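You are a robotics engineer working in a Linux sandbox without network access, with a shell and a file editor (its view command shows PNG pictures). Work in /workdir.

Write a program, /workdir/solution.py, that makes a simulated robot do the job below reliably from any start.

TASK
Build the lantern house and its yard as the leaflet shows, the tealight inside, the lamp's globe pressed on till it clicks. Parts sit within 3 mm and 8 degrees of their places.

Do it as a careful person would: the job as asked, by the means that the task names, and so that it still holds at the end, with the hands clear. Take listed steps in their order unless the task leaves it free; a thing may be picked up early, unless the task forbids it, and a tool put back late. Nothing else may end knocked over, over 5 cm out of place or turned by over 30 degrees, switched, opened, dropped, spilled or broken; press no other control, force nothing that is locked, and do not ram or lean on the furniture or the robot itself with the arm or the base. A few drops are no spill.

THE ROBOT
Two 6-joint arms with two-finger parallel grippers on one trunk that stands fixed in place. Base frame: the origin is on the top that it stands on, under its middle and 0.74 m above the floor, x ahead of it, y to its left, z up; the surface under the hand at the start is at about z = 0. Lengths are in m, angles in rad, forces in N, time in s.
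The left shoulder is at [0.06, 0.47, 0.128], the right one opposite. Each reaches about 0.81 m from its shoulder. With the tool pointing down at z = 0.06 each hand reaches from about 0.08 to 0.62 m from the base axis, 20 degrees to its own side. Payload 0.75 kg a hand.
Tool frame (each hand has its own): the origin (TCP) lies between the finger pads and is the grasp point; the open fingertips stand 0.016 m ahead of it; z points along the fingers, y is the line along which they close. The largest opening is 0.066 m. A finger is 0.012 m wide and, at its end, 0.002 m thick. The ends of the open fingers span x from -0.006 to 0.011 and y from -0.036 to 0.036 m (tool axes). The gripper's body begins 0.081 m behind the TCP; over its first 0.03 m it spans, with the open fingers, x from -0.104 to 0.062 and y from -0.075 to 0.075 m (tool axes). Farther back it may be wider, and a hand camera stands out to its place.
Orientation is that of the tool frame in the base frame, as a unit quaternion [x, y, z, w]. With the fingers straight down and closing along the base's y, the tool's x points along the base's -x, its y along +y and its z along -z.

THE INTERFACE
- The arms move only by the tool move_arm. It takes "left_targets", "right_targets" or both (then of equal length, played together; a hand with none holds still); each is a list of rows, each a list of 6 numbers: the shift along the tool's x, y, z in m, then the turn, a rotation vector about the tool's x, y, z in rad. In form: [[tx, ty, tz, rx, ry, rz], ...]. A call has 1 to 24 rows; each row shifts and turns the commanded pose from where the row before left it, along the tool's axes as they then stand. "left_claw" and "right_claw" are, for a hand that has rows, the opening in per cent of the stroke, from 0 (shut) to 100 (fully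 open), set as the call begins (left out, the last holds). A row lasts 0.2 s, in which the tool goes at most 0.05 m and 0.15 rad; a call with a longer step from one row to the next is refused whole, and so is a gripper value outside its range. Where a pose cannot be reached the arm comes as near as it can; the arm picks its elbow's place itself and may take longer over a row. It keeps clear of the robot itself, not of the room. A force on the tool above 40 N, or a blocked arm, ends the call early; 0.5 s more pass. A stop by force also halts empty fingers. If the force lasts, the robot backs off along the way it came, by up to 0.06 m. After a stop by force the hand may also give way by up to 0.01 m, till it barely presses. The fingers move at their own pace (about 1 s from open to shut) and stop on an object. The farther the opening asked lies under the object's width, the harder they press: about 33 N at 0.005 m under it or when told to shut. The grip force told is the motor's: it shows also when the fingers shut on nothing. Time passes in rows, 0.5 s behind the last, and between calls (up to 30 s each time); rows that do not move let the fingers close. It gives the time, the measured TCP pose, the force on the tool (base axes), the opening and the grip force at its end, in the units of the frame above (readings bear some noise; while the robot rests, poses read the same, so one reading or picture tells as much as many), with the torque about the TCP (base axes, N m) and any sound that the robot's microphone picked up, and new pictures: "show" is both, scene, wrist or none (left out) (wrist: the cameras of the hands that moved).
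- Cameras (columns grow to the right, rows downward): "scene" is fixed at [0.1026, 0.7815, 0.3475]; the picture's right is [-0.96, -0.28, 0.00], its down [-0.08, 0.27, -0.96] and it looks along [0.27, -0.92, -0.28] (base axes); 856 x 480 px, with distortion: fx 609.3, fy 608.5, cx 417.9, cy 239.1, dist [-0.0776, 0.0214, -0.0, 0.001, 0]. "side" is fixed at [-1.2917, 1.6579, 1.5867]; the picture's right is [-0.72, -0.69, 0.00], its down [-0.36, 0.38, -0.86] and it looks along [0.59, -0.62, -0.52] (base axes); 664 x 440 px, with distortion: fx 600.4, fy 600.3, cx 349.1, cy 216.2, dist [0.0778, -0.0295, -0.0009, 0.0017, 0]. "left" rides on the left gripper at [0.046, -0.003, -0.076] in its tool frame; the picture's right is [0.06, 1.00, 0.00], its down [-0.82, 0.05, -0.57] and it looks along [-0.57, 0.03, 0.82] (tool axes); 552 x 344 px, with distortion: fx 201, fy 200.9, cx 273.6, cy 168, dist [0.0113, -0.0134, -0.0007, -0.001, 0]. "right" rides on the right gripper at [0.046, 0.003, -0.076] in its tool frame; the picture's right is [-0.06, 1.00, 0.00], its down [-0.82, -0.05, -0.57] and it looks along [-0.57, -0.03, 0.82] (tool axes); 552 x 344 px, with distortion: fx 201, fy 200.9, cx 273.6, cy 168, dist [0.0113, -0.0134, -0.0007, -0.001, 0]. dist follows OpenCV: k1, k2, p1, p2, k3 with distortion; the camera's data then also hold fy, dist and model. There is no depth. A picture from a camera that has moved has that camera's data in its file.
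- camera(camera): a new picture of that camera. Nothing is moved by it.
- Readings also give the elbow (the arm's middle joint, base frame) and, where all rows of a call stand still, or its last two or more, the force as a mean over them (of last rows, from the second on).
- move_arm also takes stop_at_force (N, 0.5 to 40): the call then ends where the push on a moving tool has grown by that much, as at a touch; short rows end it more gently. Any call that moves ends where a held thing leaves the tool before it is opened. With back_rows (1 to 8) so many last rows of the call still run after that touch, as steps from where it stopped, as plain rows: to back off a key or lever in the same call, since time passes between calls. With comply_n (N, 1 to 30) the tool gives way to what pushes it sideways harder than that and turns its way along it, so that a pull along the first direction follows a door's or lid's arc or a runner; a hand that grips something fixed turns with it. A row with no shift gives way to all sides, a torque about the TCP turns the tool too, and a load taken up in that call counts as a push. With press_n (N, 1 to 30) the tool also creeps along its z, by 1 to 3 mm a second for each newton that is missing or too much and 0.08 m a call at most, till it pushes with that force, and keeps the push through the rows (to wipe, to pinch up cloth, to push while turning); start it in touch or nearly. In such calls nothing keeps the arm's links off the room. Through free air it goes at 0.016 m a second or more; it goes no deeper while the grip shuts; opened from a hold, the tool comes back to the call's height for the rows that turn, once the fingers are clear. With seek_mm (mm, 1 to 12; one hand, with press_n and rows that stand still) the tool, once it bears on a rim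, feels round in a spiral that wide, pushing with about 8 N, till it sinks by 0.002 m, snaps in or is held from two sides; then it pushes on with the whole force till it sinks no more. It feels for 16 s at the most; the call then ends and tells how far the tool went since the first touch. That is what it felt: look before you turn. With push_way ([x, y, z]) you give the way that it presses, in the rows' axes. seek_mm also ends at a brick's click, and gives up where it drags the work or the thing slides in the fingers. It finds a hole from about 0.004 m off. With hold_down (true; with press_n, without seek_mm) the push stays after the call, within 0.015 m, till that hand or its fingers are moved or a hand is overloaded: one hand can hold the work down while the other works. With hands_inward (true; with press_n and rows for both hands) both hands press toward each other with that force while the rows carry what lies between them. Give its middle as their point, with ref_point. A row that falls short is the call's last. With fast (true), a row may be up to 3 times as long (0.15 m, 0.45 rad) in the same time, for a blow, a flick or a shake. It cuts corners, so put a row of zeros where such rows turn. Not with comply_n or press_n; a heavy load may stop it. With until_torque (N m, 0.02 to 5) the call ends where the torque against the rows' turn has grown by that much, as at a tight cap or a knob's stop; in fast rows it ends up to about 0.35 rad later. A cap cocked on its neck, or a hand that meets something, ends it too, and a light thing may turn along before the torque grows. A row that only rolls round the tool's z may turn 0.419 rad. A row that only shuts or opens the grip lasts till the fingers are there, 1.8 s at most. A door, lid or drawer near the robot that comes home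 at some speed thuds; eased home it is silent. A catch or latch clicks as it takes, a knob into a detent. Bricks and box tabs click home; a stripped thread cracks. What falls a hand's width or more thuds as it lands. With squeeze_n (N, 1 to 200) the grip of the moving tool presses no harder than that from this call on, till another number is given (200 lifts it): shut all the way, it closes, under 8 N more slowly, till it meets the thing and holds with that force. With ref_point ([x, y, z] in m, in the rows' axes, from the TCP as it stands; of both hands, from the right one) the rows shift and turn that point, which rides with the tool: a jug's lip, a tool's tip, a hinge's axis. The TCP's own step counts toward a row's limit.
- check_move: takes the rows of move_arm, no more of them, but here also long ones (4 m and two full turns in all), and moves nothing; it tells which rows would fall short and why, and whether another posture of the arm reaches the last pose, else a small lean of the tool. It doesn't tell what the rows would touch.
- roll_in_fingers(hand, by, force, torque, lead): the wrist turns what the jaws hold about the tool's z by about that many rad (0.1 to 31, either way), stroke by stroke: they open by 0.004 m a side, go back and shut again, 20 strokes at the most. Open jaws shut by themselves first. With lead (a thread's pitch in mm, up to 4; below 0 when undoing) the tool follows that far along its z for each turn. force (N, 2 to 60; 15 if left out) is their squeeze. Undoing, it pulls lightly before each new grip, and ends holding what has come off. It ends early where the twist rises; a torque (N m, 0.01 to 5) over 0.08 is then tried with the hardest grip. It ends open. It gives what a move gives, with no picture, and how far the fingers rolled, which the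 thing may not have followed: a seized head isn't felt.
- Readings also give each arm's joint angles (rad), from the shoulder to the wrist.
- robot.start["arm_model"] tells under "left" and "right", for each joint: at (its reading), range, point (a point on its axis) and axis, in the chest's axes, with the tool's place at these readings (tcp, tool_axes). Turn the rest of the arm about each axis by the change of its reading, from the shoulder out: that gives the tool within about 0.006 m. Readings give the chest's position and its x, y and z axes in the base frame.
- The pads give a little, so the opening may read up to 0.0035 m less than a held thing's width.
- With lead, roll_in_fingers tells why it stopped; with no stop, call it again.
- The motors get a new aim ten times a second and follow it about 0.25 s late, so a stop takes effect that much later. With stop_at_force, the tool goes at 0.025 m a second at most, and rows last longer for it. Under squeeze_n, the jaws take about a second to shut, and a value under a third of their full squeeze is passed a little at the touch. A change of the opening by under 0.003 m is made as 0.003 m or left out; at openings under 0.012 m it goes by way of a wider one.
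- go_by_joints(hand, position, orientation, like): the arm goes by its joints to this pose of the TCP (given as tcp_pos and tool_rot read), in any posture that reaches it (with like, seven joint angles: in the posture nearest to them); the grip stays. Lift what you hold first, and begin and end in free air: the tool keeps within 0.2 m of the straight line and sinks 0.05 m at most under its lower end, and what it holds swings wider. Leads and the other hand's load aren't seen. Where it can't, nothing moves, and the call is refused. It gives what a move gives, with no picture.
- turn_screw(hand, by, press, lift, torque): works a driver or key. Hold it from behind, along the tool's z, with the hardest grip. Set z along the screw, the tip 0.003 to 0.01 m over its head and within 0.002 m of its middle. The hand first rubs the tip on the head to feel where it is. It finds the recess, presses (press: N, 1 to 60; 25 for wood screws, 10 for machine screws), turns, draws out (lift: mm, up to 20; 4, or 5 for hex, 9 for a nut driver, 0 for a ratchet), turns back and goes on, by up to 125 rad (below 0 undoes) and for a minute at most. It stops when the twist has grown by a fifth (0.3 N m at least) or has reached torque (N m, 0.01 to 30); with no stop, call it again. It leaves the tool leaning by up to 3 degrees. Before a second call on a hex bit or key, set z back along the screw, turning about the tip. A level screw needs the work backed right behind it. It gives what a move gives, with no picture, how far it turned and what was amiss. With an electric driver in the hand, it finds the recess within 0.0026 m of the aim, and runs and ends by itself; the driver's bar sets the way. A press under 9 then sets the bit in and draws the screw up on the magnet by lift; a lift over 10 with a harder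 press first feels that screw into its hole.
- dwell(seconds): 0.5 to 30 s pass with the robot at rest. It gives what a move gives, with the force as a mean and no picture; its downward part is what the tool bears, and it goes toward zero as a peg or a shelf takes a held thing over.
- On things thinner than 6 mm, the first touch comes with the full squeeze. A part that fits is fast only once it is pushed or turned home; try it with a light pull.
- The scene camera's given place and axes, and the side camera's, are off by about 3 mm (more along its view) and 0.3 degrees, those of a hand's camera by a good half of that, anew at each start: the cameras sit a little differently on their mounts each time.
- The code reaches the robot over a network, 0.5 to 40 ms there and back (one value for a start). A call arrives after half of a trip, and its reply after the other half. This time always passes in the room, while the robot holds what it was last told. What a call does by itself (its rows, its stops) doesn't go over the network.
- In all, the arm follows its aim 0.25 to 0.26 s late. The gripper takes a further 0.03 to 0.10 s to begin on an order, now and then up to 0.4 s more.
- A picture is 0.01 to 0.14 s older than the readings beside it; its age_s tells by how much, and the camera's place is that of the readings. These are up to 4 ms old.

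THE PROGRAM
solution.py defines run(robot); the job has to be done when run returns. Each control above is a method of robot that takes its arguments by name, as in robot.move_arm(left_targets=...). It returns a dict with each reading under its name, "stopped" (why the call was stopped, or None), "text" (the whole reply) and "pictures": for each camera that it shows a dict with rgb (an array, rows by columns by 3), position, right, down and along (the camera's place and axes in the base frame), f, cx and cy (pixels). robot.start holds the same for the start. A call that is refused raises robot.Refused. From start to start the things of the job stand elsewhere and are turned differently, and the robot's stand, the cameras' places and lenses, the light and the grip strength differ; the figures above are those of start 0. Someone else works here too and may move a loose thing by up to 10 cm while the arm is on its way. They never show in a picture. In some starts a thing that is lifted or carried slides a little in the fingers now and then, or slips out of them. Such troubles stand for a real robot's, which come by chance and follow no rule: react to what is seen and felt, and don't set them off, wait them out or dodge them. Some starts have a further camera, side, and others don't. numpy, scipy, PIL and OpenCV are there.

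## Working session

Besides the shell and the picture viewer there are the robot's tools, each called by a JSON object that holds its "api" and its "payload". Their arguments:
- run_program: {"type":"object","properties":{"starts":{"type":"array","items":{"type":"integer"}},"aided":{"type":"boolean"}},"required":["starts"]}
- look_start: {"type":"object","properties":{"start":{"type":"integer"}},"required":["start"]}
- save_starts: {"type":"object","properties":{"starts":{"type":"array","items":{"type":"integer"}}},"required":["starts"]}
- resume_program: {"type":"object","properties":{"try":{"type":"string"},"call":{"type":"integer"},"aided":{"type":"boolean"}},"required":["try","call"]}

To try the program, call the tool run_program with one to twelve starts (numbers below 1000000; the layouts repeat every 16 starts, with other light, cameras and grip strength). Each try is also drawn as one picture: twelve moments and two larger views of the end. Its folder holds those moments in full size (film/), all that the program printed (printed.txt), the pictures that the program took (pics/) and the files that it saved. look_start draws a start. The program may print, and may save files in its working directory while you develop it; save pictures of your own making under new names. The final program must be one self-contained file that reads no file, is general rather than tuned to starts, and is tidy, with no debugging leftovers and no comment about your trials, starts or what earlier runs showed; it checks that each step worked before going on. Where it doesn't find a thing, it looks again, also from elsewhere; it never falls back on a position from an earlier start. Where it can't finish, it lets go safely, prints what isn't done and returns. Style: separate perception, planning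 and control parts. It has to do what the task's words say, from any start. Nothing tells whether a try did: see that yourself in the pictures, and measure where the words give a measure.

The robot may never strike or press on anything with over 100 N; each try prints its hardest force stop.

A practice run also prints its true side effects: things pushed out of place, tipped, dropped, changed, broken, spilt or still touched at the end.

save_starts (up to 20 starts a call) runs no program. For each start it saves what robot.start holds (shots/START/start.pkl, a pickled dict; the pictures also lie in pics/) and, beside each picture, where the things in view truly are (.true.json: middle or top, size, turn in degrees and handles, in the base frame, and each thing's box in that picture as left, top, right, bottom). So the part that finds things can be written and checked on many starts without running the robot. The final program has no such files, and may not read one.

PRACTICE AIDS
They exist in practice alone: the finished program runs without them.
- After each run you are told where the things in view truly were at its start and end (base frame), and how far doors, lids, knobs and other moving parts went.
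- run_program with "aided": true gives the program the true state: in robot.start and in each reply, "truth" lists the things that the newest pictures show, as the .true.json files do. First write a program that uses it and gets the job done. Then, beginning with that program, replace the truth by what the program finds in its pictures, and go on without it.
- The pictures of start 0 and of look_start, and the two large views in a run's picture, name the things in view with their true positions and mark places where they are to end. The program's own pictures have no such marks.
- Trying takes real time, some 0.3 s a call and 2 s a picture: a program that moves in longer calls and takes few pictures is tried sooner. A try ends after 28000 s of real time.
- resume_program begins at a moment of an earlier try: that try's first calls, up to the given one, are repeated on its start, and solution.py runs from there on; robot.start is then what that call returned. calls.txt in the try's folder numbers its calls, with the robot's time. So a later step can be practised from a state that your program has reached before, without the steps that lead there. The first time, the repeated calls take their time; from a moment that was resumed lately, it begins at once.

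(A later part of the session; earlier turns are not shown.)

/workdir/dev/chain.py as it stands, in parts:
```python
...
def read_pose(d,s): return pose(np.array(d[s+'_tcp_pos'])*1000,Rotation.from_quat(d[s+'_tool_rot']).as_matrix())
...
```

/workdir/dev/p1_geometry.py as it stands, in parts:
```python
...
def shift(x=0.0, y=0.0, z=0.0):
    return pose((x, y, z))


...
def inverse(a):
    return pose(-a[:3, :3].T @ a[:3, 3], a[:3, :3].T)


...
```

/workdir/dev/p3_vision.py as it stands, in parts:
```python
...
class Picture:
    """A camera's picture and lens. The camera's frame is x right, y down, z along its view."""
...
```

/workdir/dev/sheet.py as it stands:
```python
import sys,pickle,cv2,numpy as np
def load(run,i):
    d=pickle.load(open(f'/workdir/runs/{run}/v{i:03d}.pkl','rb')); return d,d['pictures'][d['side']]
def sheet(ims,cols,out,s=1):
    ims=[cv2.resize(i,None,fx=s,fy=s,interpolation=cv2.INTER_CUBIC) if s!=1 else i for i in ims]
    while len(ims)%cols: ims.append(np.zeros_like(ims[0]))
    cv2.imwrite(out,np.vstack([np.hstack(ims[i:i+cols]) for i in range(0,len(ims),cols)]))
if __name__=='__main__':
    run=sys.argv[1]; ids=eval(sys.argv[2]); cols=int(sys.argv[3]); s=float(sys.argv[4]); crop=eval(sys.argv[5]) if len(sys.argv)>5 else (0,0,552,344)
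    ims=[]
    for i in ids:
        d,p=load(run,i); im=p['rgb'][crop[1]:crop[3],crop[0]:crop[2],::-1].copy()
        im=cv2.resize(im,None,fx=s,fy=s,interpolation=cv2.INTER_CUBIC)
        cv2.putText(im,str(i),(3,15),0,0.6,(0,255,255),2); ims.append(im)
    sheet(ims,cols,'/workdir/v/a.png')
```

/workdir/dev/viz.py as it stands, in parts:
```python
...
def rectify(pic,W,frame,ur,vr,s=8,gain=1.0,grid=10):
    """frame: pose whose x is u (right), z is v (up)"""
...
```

View /workdir/v/a.png

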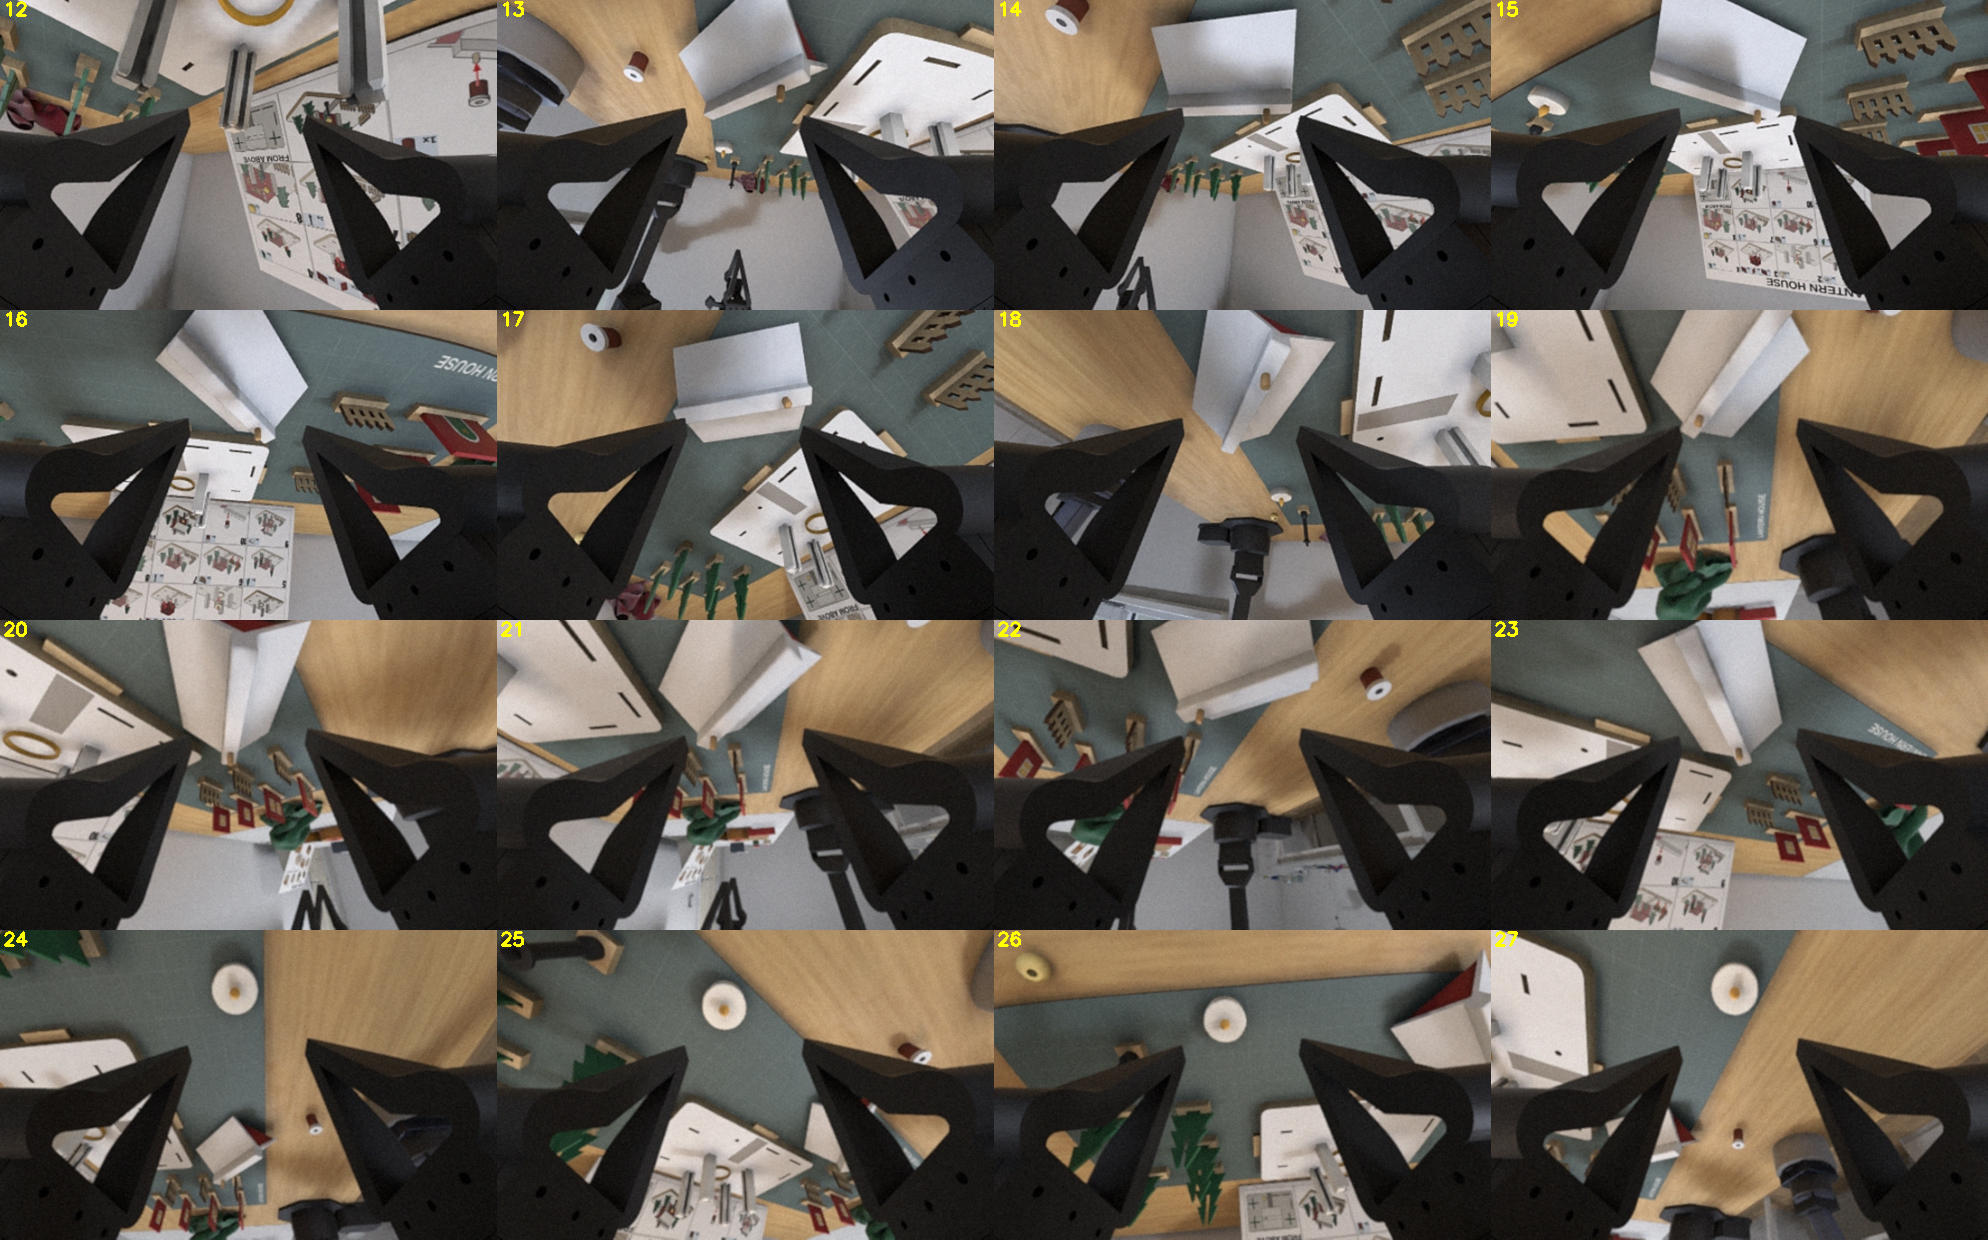

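View /workdir/start0/pics/000_scene.png

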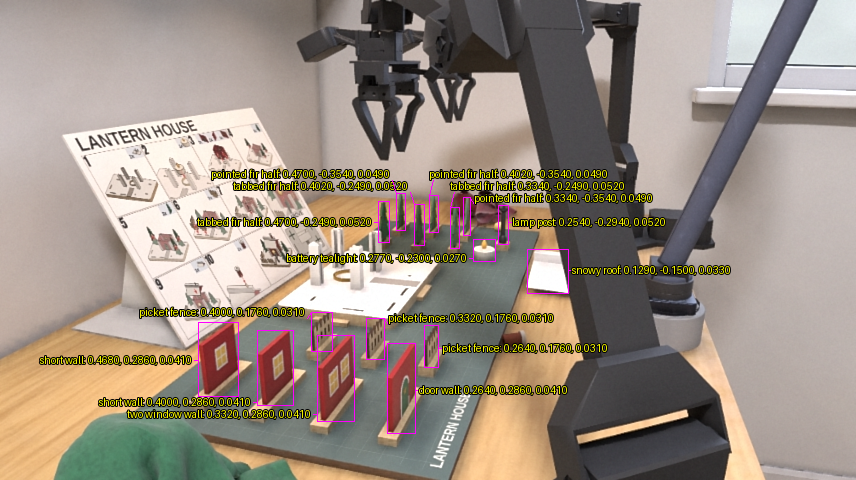

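```bash
cd /workdir; ls runs/003_start0 runs/003_start0/pics | head -60; python3 - <<'E'
import sys; sys.path.insert(0,'dev')
from sheet import *
d,p=load('005_start8',12)
im=p['rgb'][0:200,60:480,::-1]
cv2.imwrite('v/a.png',cv2.resize(im,None,fx=4,fy=4,interpolation=cv2.INTER_CUBIC))
E
```

```text
runs/003_start0:
calls.txt
film
film.png
pics
printed.txt
solution.py

runs/003_start0/pics:
000_left.json
000_left.png
000_right.json
000_right.png
000_scene.json
000_scene.png
000_side.json
000_side.png
003_left.json
003_left.png
005_left.json
005_left.png
006_left.json
006_left.png
007_left.json
007_left.png
008_left.json
008_left.png
009_left.json
009_left.png
015_right.json
015_right.png
016_right.json
016_right.png
017_right.json
017_right.png
018_right.json
018_right.png
020_right.json
020_right.png
021_right.json
021_right.png
```

View /workdir/v/a.png

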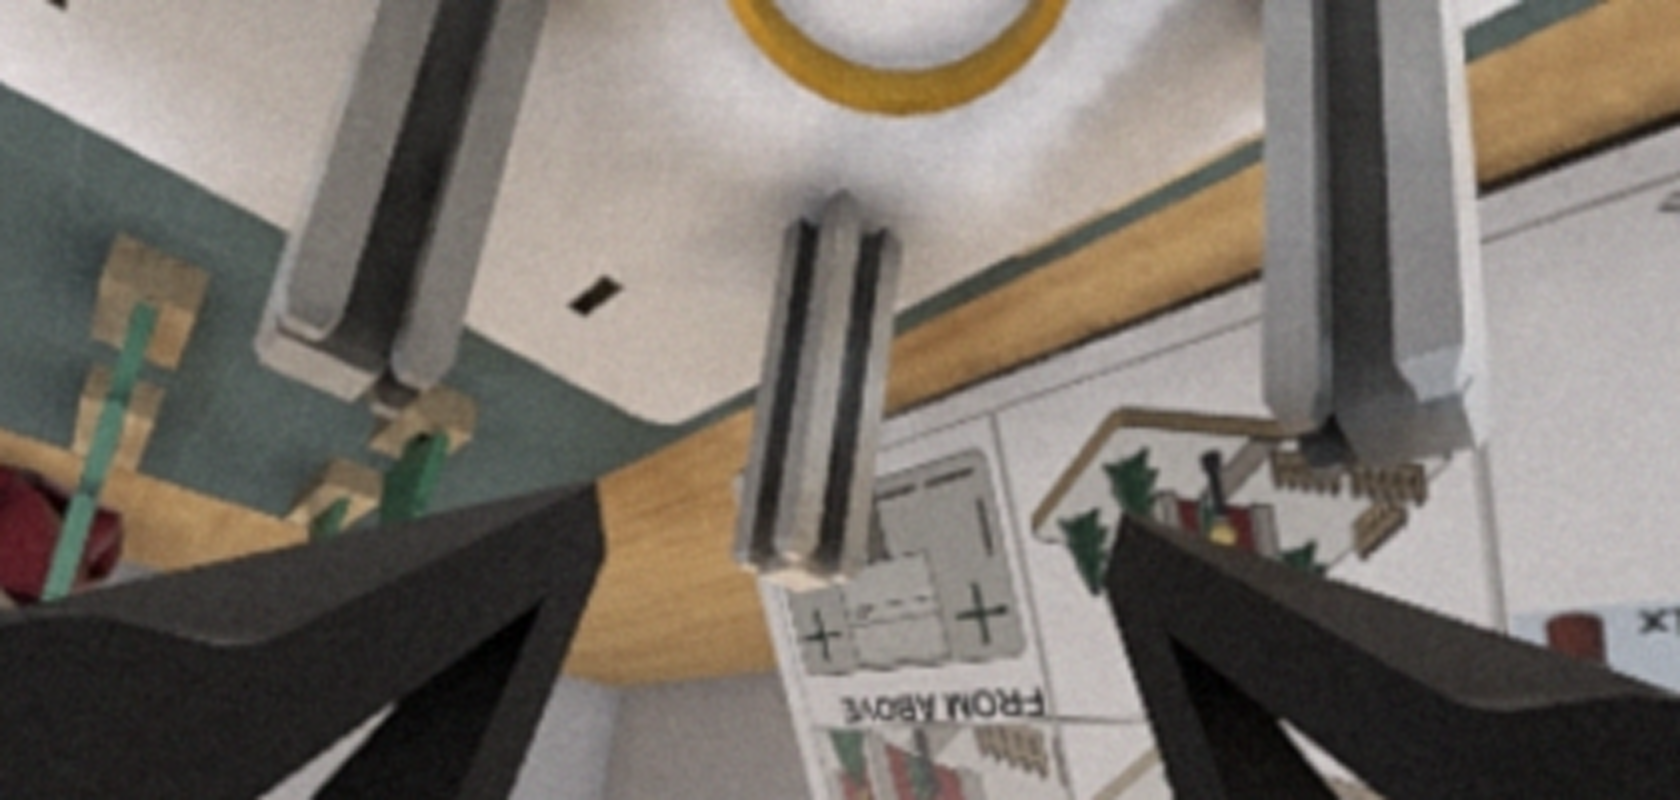

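```bash
cd /workdir; python3 - <<'E'
import sys; sys.path.insert(0,'dev')
from sheet import *
import glob
fs=sorted(glob.glob('runs/003_start0/pics/0[0-2][1-9]_[lr]*.png')+glob.glob('runs/003_start0/pics/020_r*.png'))
print(fs)
ims=[cv2.imread(f)[::-1,::-1].copy() for f in fs]
sheet(ims,3,'v/a.png',1.15)
E
```

```text
['runs/003_start0/pics/003_left.png', 'runs/003_start0/pics/005_left.png', 'runs/003_start0/pics/006_left.png', 'runs/003_start0/pics/007_left.png', 'runs/003_start0/pics/008_left.png', 'runs/003_start0/pics/009_left.png', 'runs/003_start0/pics/015_right.png', 'runs/003_start0/pics/016_right.png', 'runs/003_start0/pics/017_right.png', 'runs/003_start0/pics/018_right.png', 'runs/003_start0/pics/020_right.png', 'runs/003_start0/pics/021_right.png']
```

View /workdir/v/a.png

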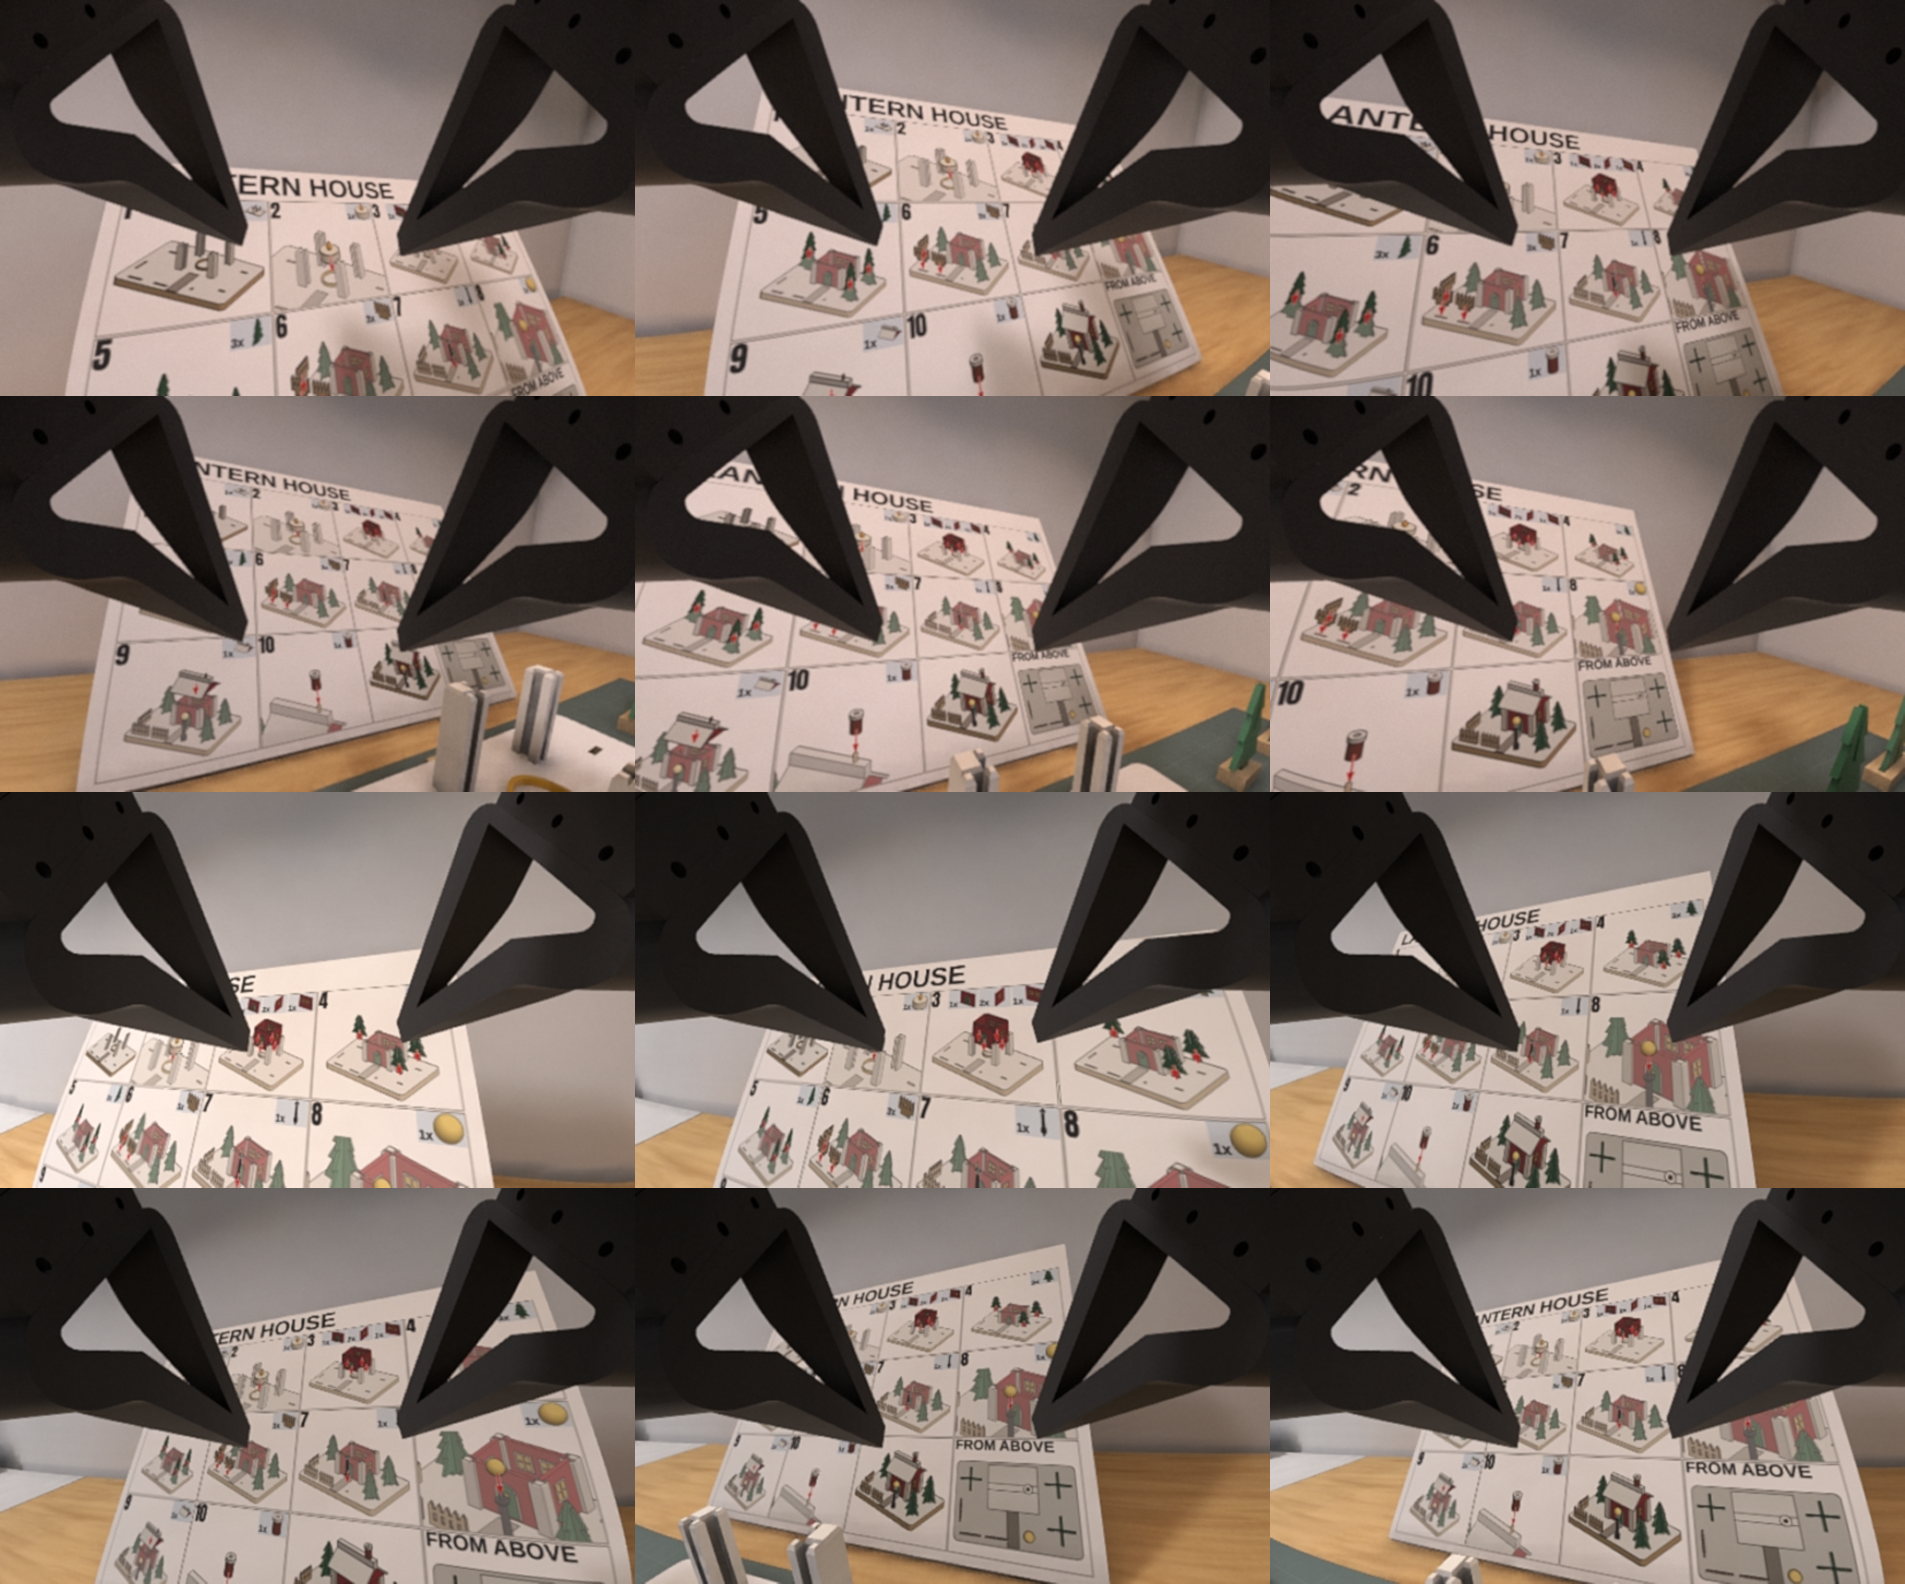

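```bash
cd /workdir; python3 - <<'E'
import sys; sys.path.insert(0,'dev')
from sheet import *
ims=[]
for i in (6,8,9,11):
    d,p=load('005_start8',i); print(d['side'],d[d['side']+'_grip_width'])
    im=(255*(p['rgb'][...,::-1]/255)**0.5).astype(np.uint8); ims.append(im)
sheet(ims,2,'v/a.png',1.7)
ims=[]
for i in (0,1,2,3,4,5):
    d=pickle.load(open(f'runs/005_start8/v{i:03d}.pkl','rb')); p=d['pictures']['scene']
    print(d['left_tcp_pos'],d['left_tool_rot'])
    im=(255*(p['rgb'][...,::-1]/255)**0.6).astype(np.uint8); ims.append(im)
sheet(ims,2,'v/b.png',1.1)
E
```

```text
left 0.0
left 0.0161
left 0.033
left 0.066
[0.4783, 0.4812, 0.2372] [-0.606, 0.795, -0.01, -0.001]
[0.4785, 0.4812, 0.2347] [-0.263, 0.965, -0.009, -0.001]
[0.4793, 0.4806, 0.2326] [0.131, 0.991, -0.009, 0.002]
[0.4781, 0.4802, 0.2323] [0.131, 0.991, -0.01, 0.001]
[0.4783, 0.4802, 0.2321] [0.131, 0.991, -0.01, 0.001]
[0.4786, 0.481, 0.2327] [-0.608, 0.794, -0.006, -0.006]
```

View /workdir/v/a.png

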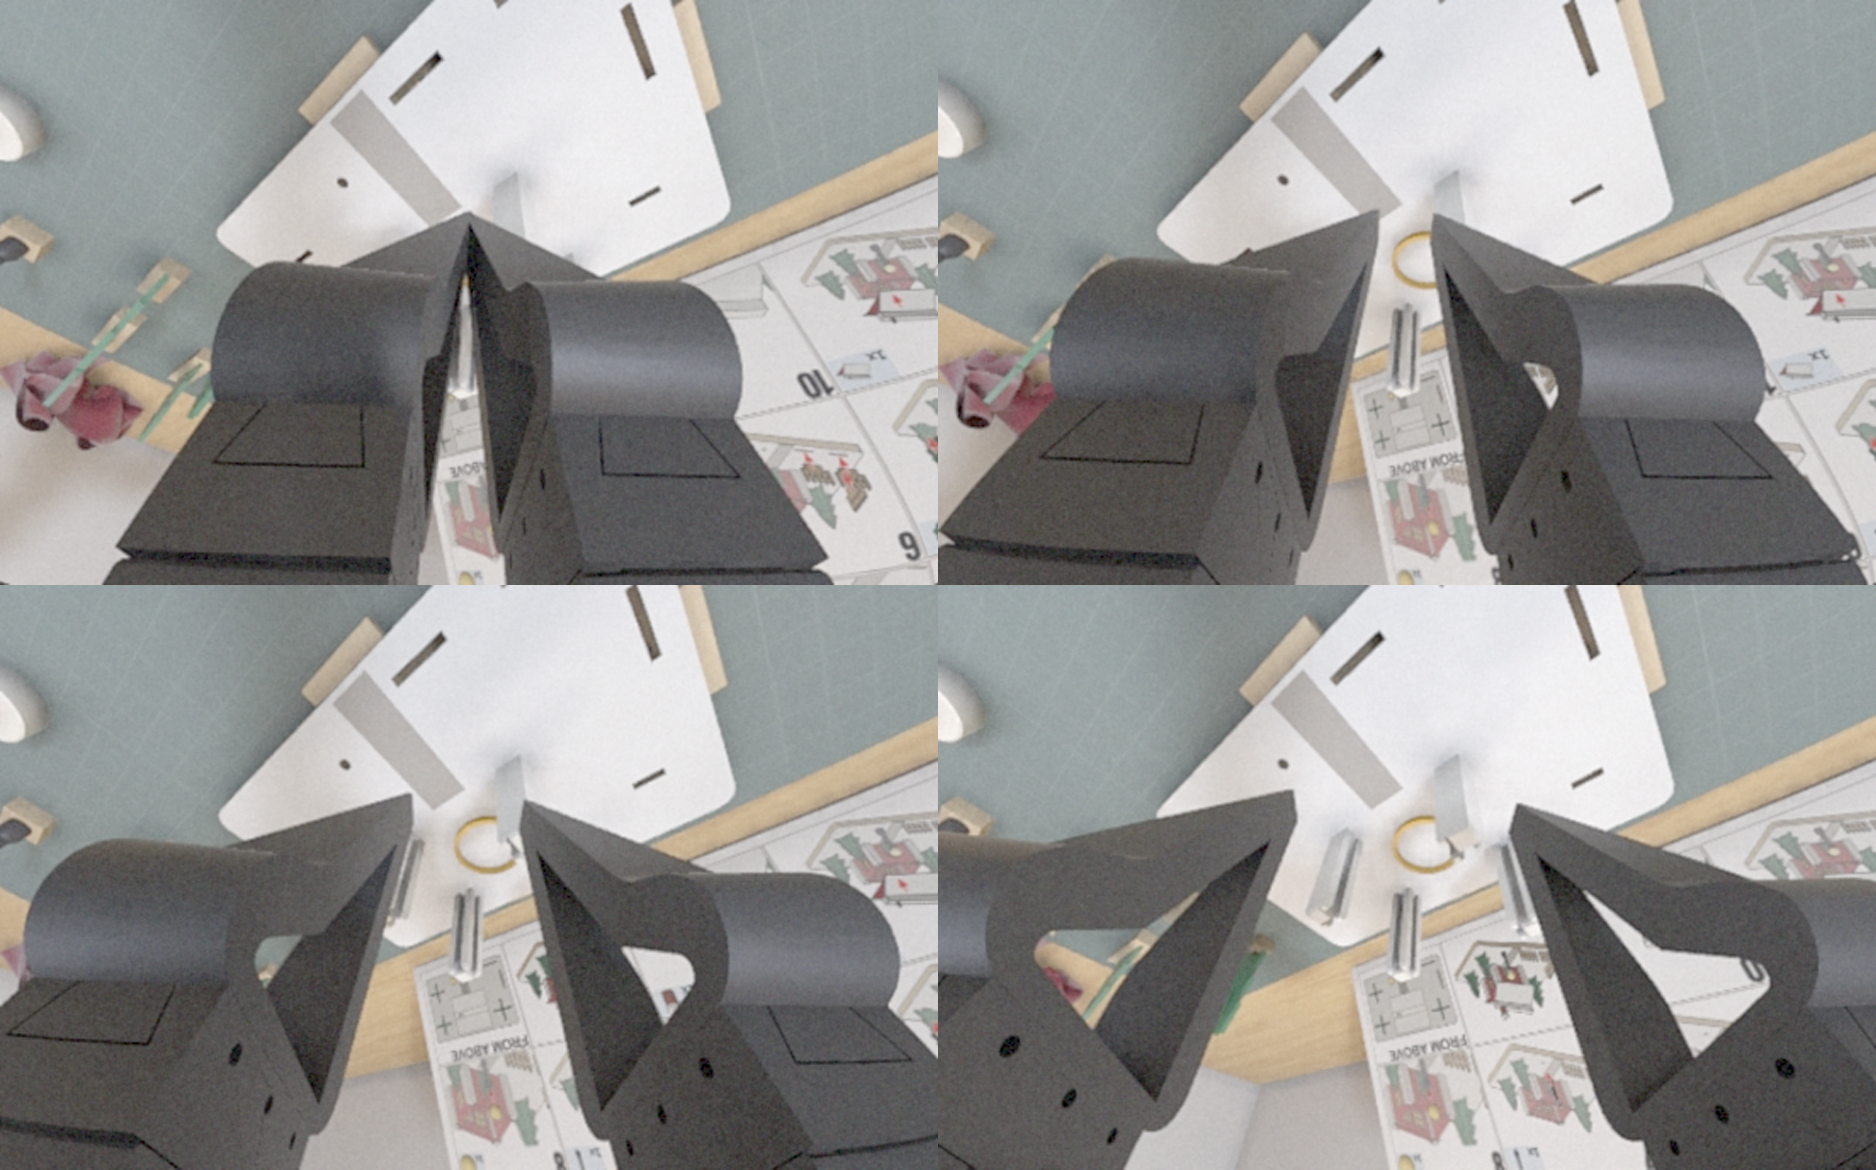

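View /workdir/v/b.png

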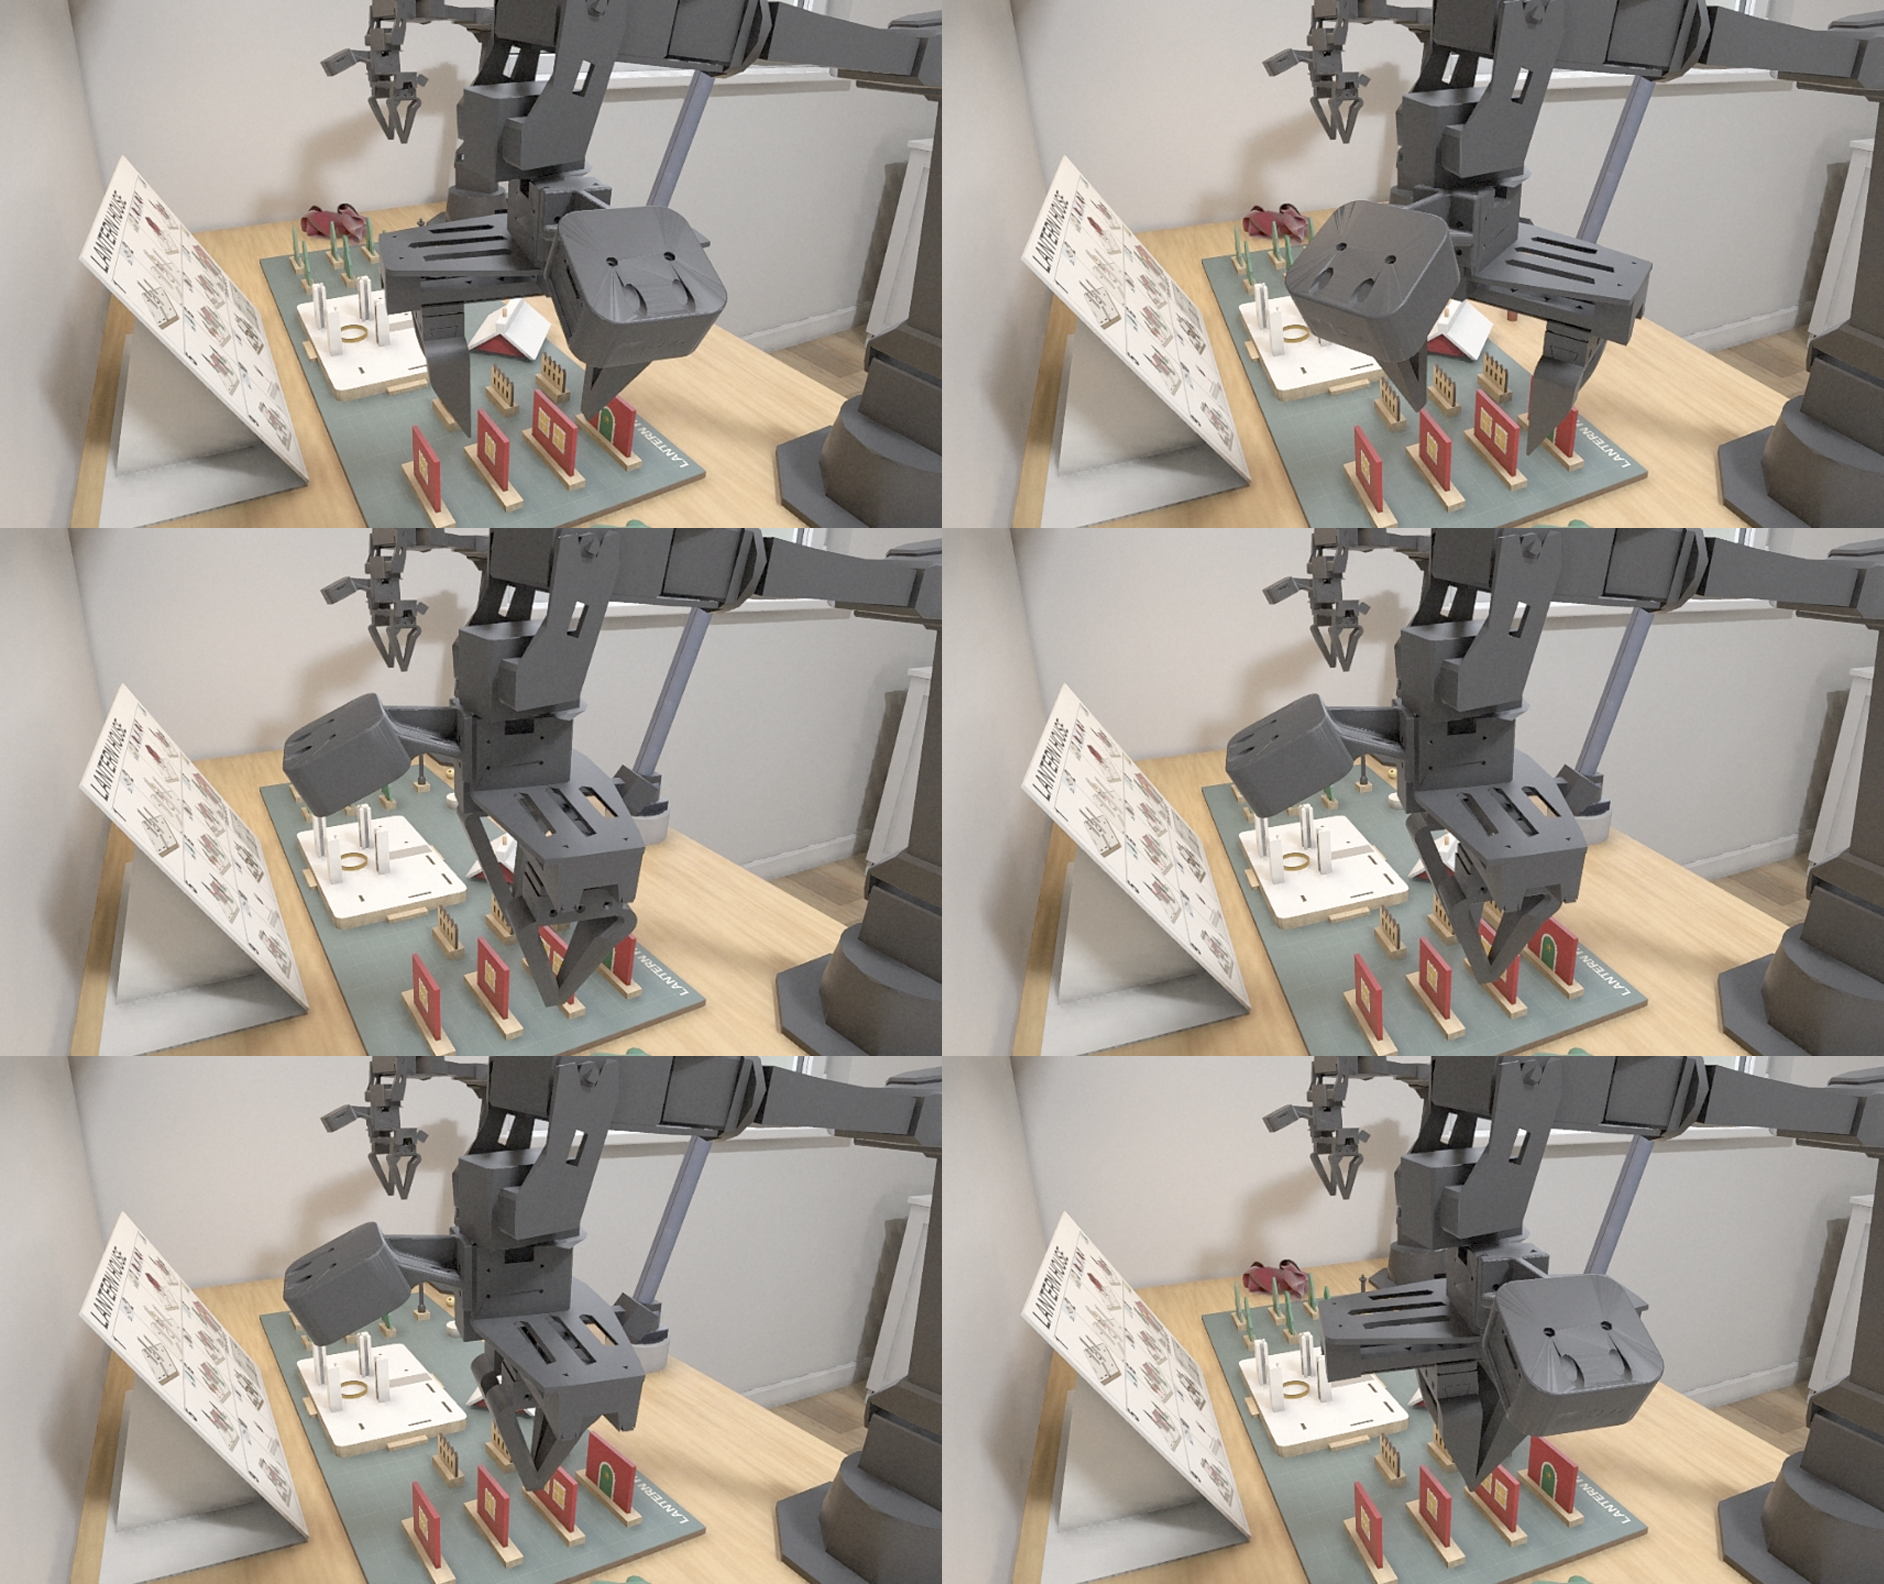

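```bash
cd /workdir/dev; cat > t9.py <<'E'
from ba import *; from chain import *
ims=[]
d,p=load('005_start8',11); pic=Picture(p); T=read_pose(d,'left'); M=inverse(T)@pic.told; print(M.round(3))
for y in (-33,33):
    ims.append(rectify(pic,inverse(M),shift(0,y,0),(-45,50),(-75,25),s=6,gain=2.0))
d=pickle.load(open('../runs/005_start8/v004.pkl','rb')); pic=Picture(d['pictures']['scene']); T=read_pose(d,'left')
im=rectify(pic,inverse(pic.told)@T,shift(0,0,0),(-130,60),(-170,30),s=3,gain=1.6,grid=20); ims.append(im)
cv2.imwrite('../v/a.png',np.hstack(ims))
E
python3 t9.py
```

```text
[[ 5.9000e-02 -8.1800e-01 -5.7300e-01  4.6361e+01]
 [ 9.9800e-01  4.8000e-02  3.4000e-02 -3.1420e+00]
 [ 0.0000e+00 -5.7400e-01  8.1900e-01 -7.6047e+01]
 [ 0.0000e+00  0.0000e+00  0.0000e+00  1.0000e+00]]
```

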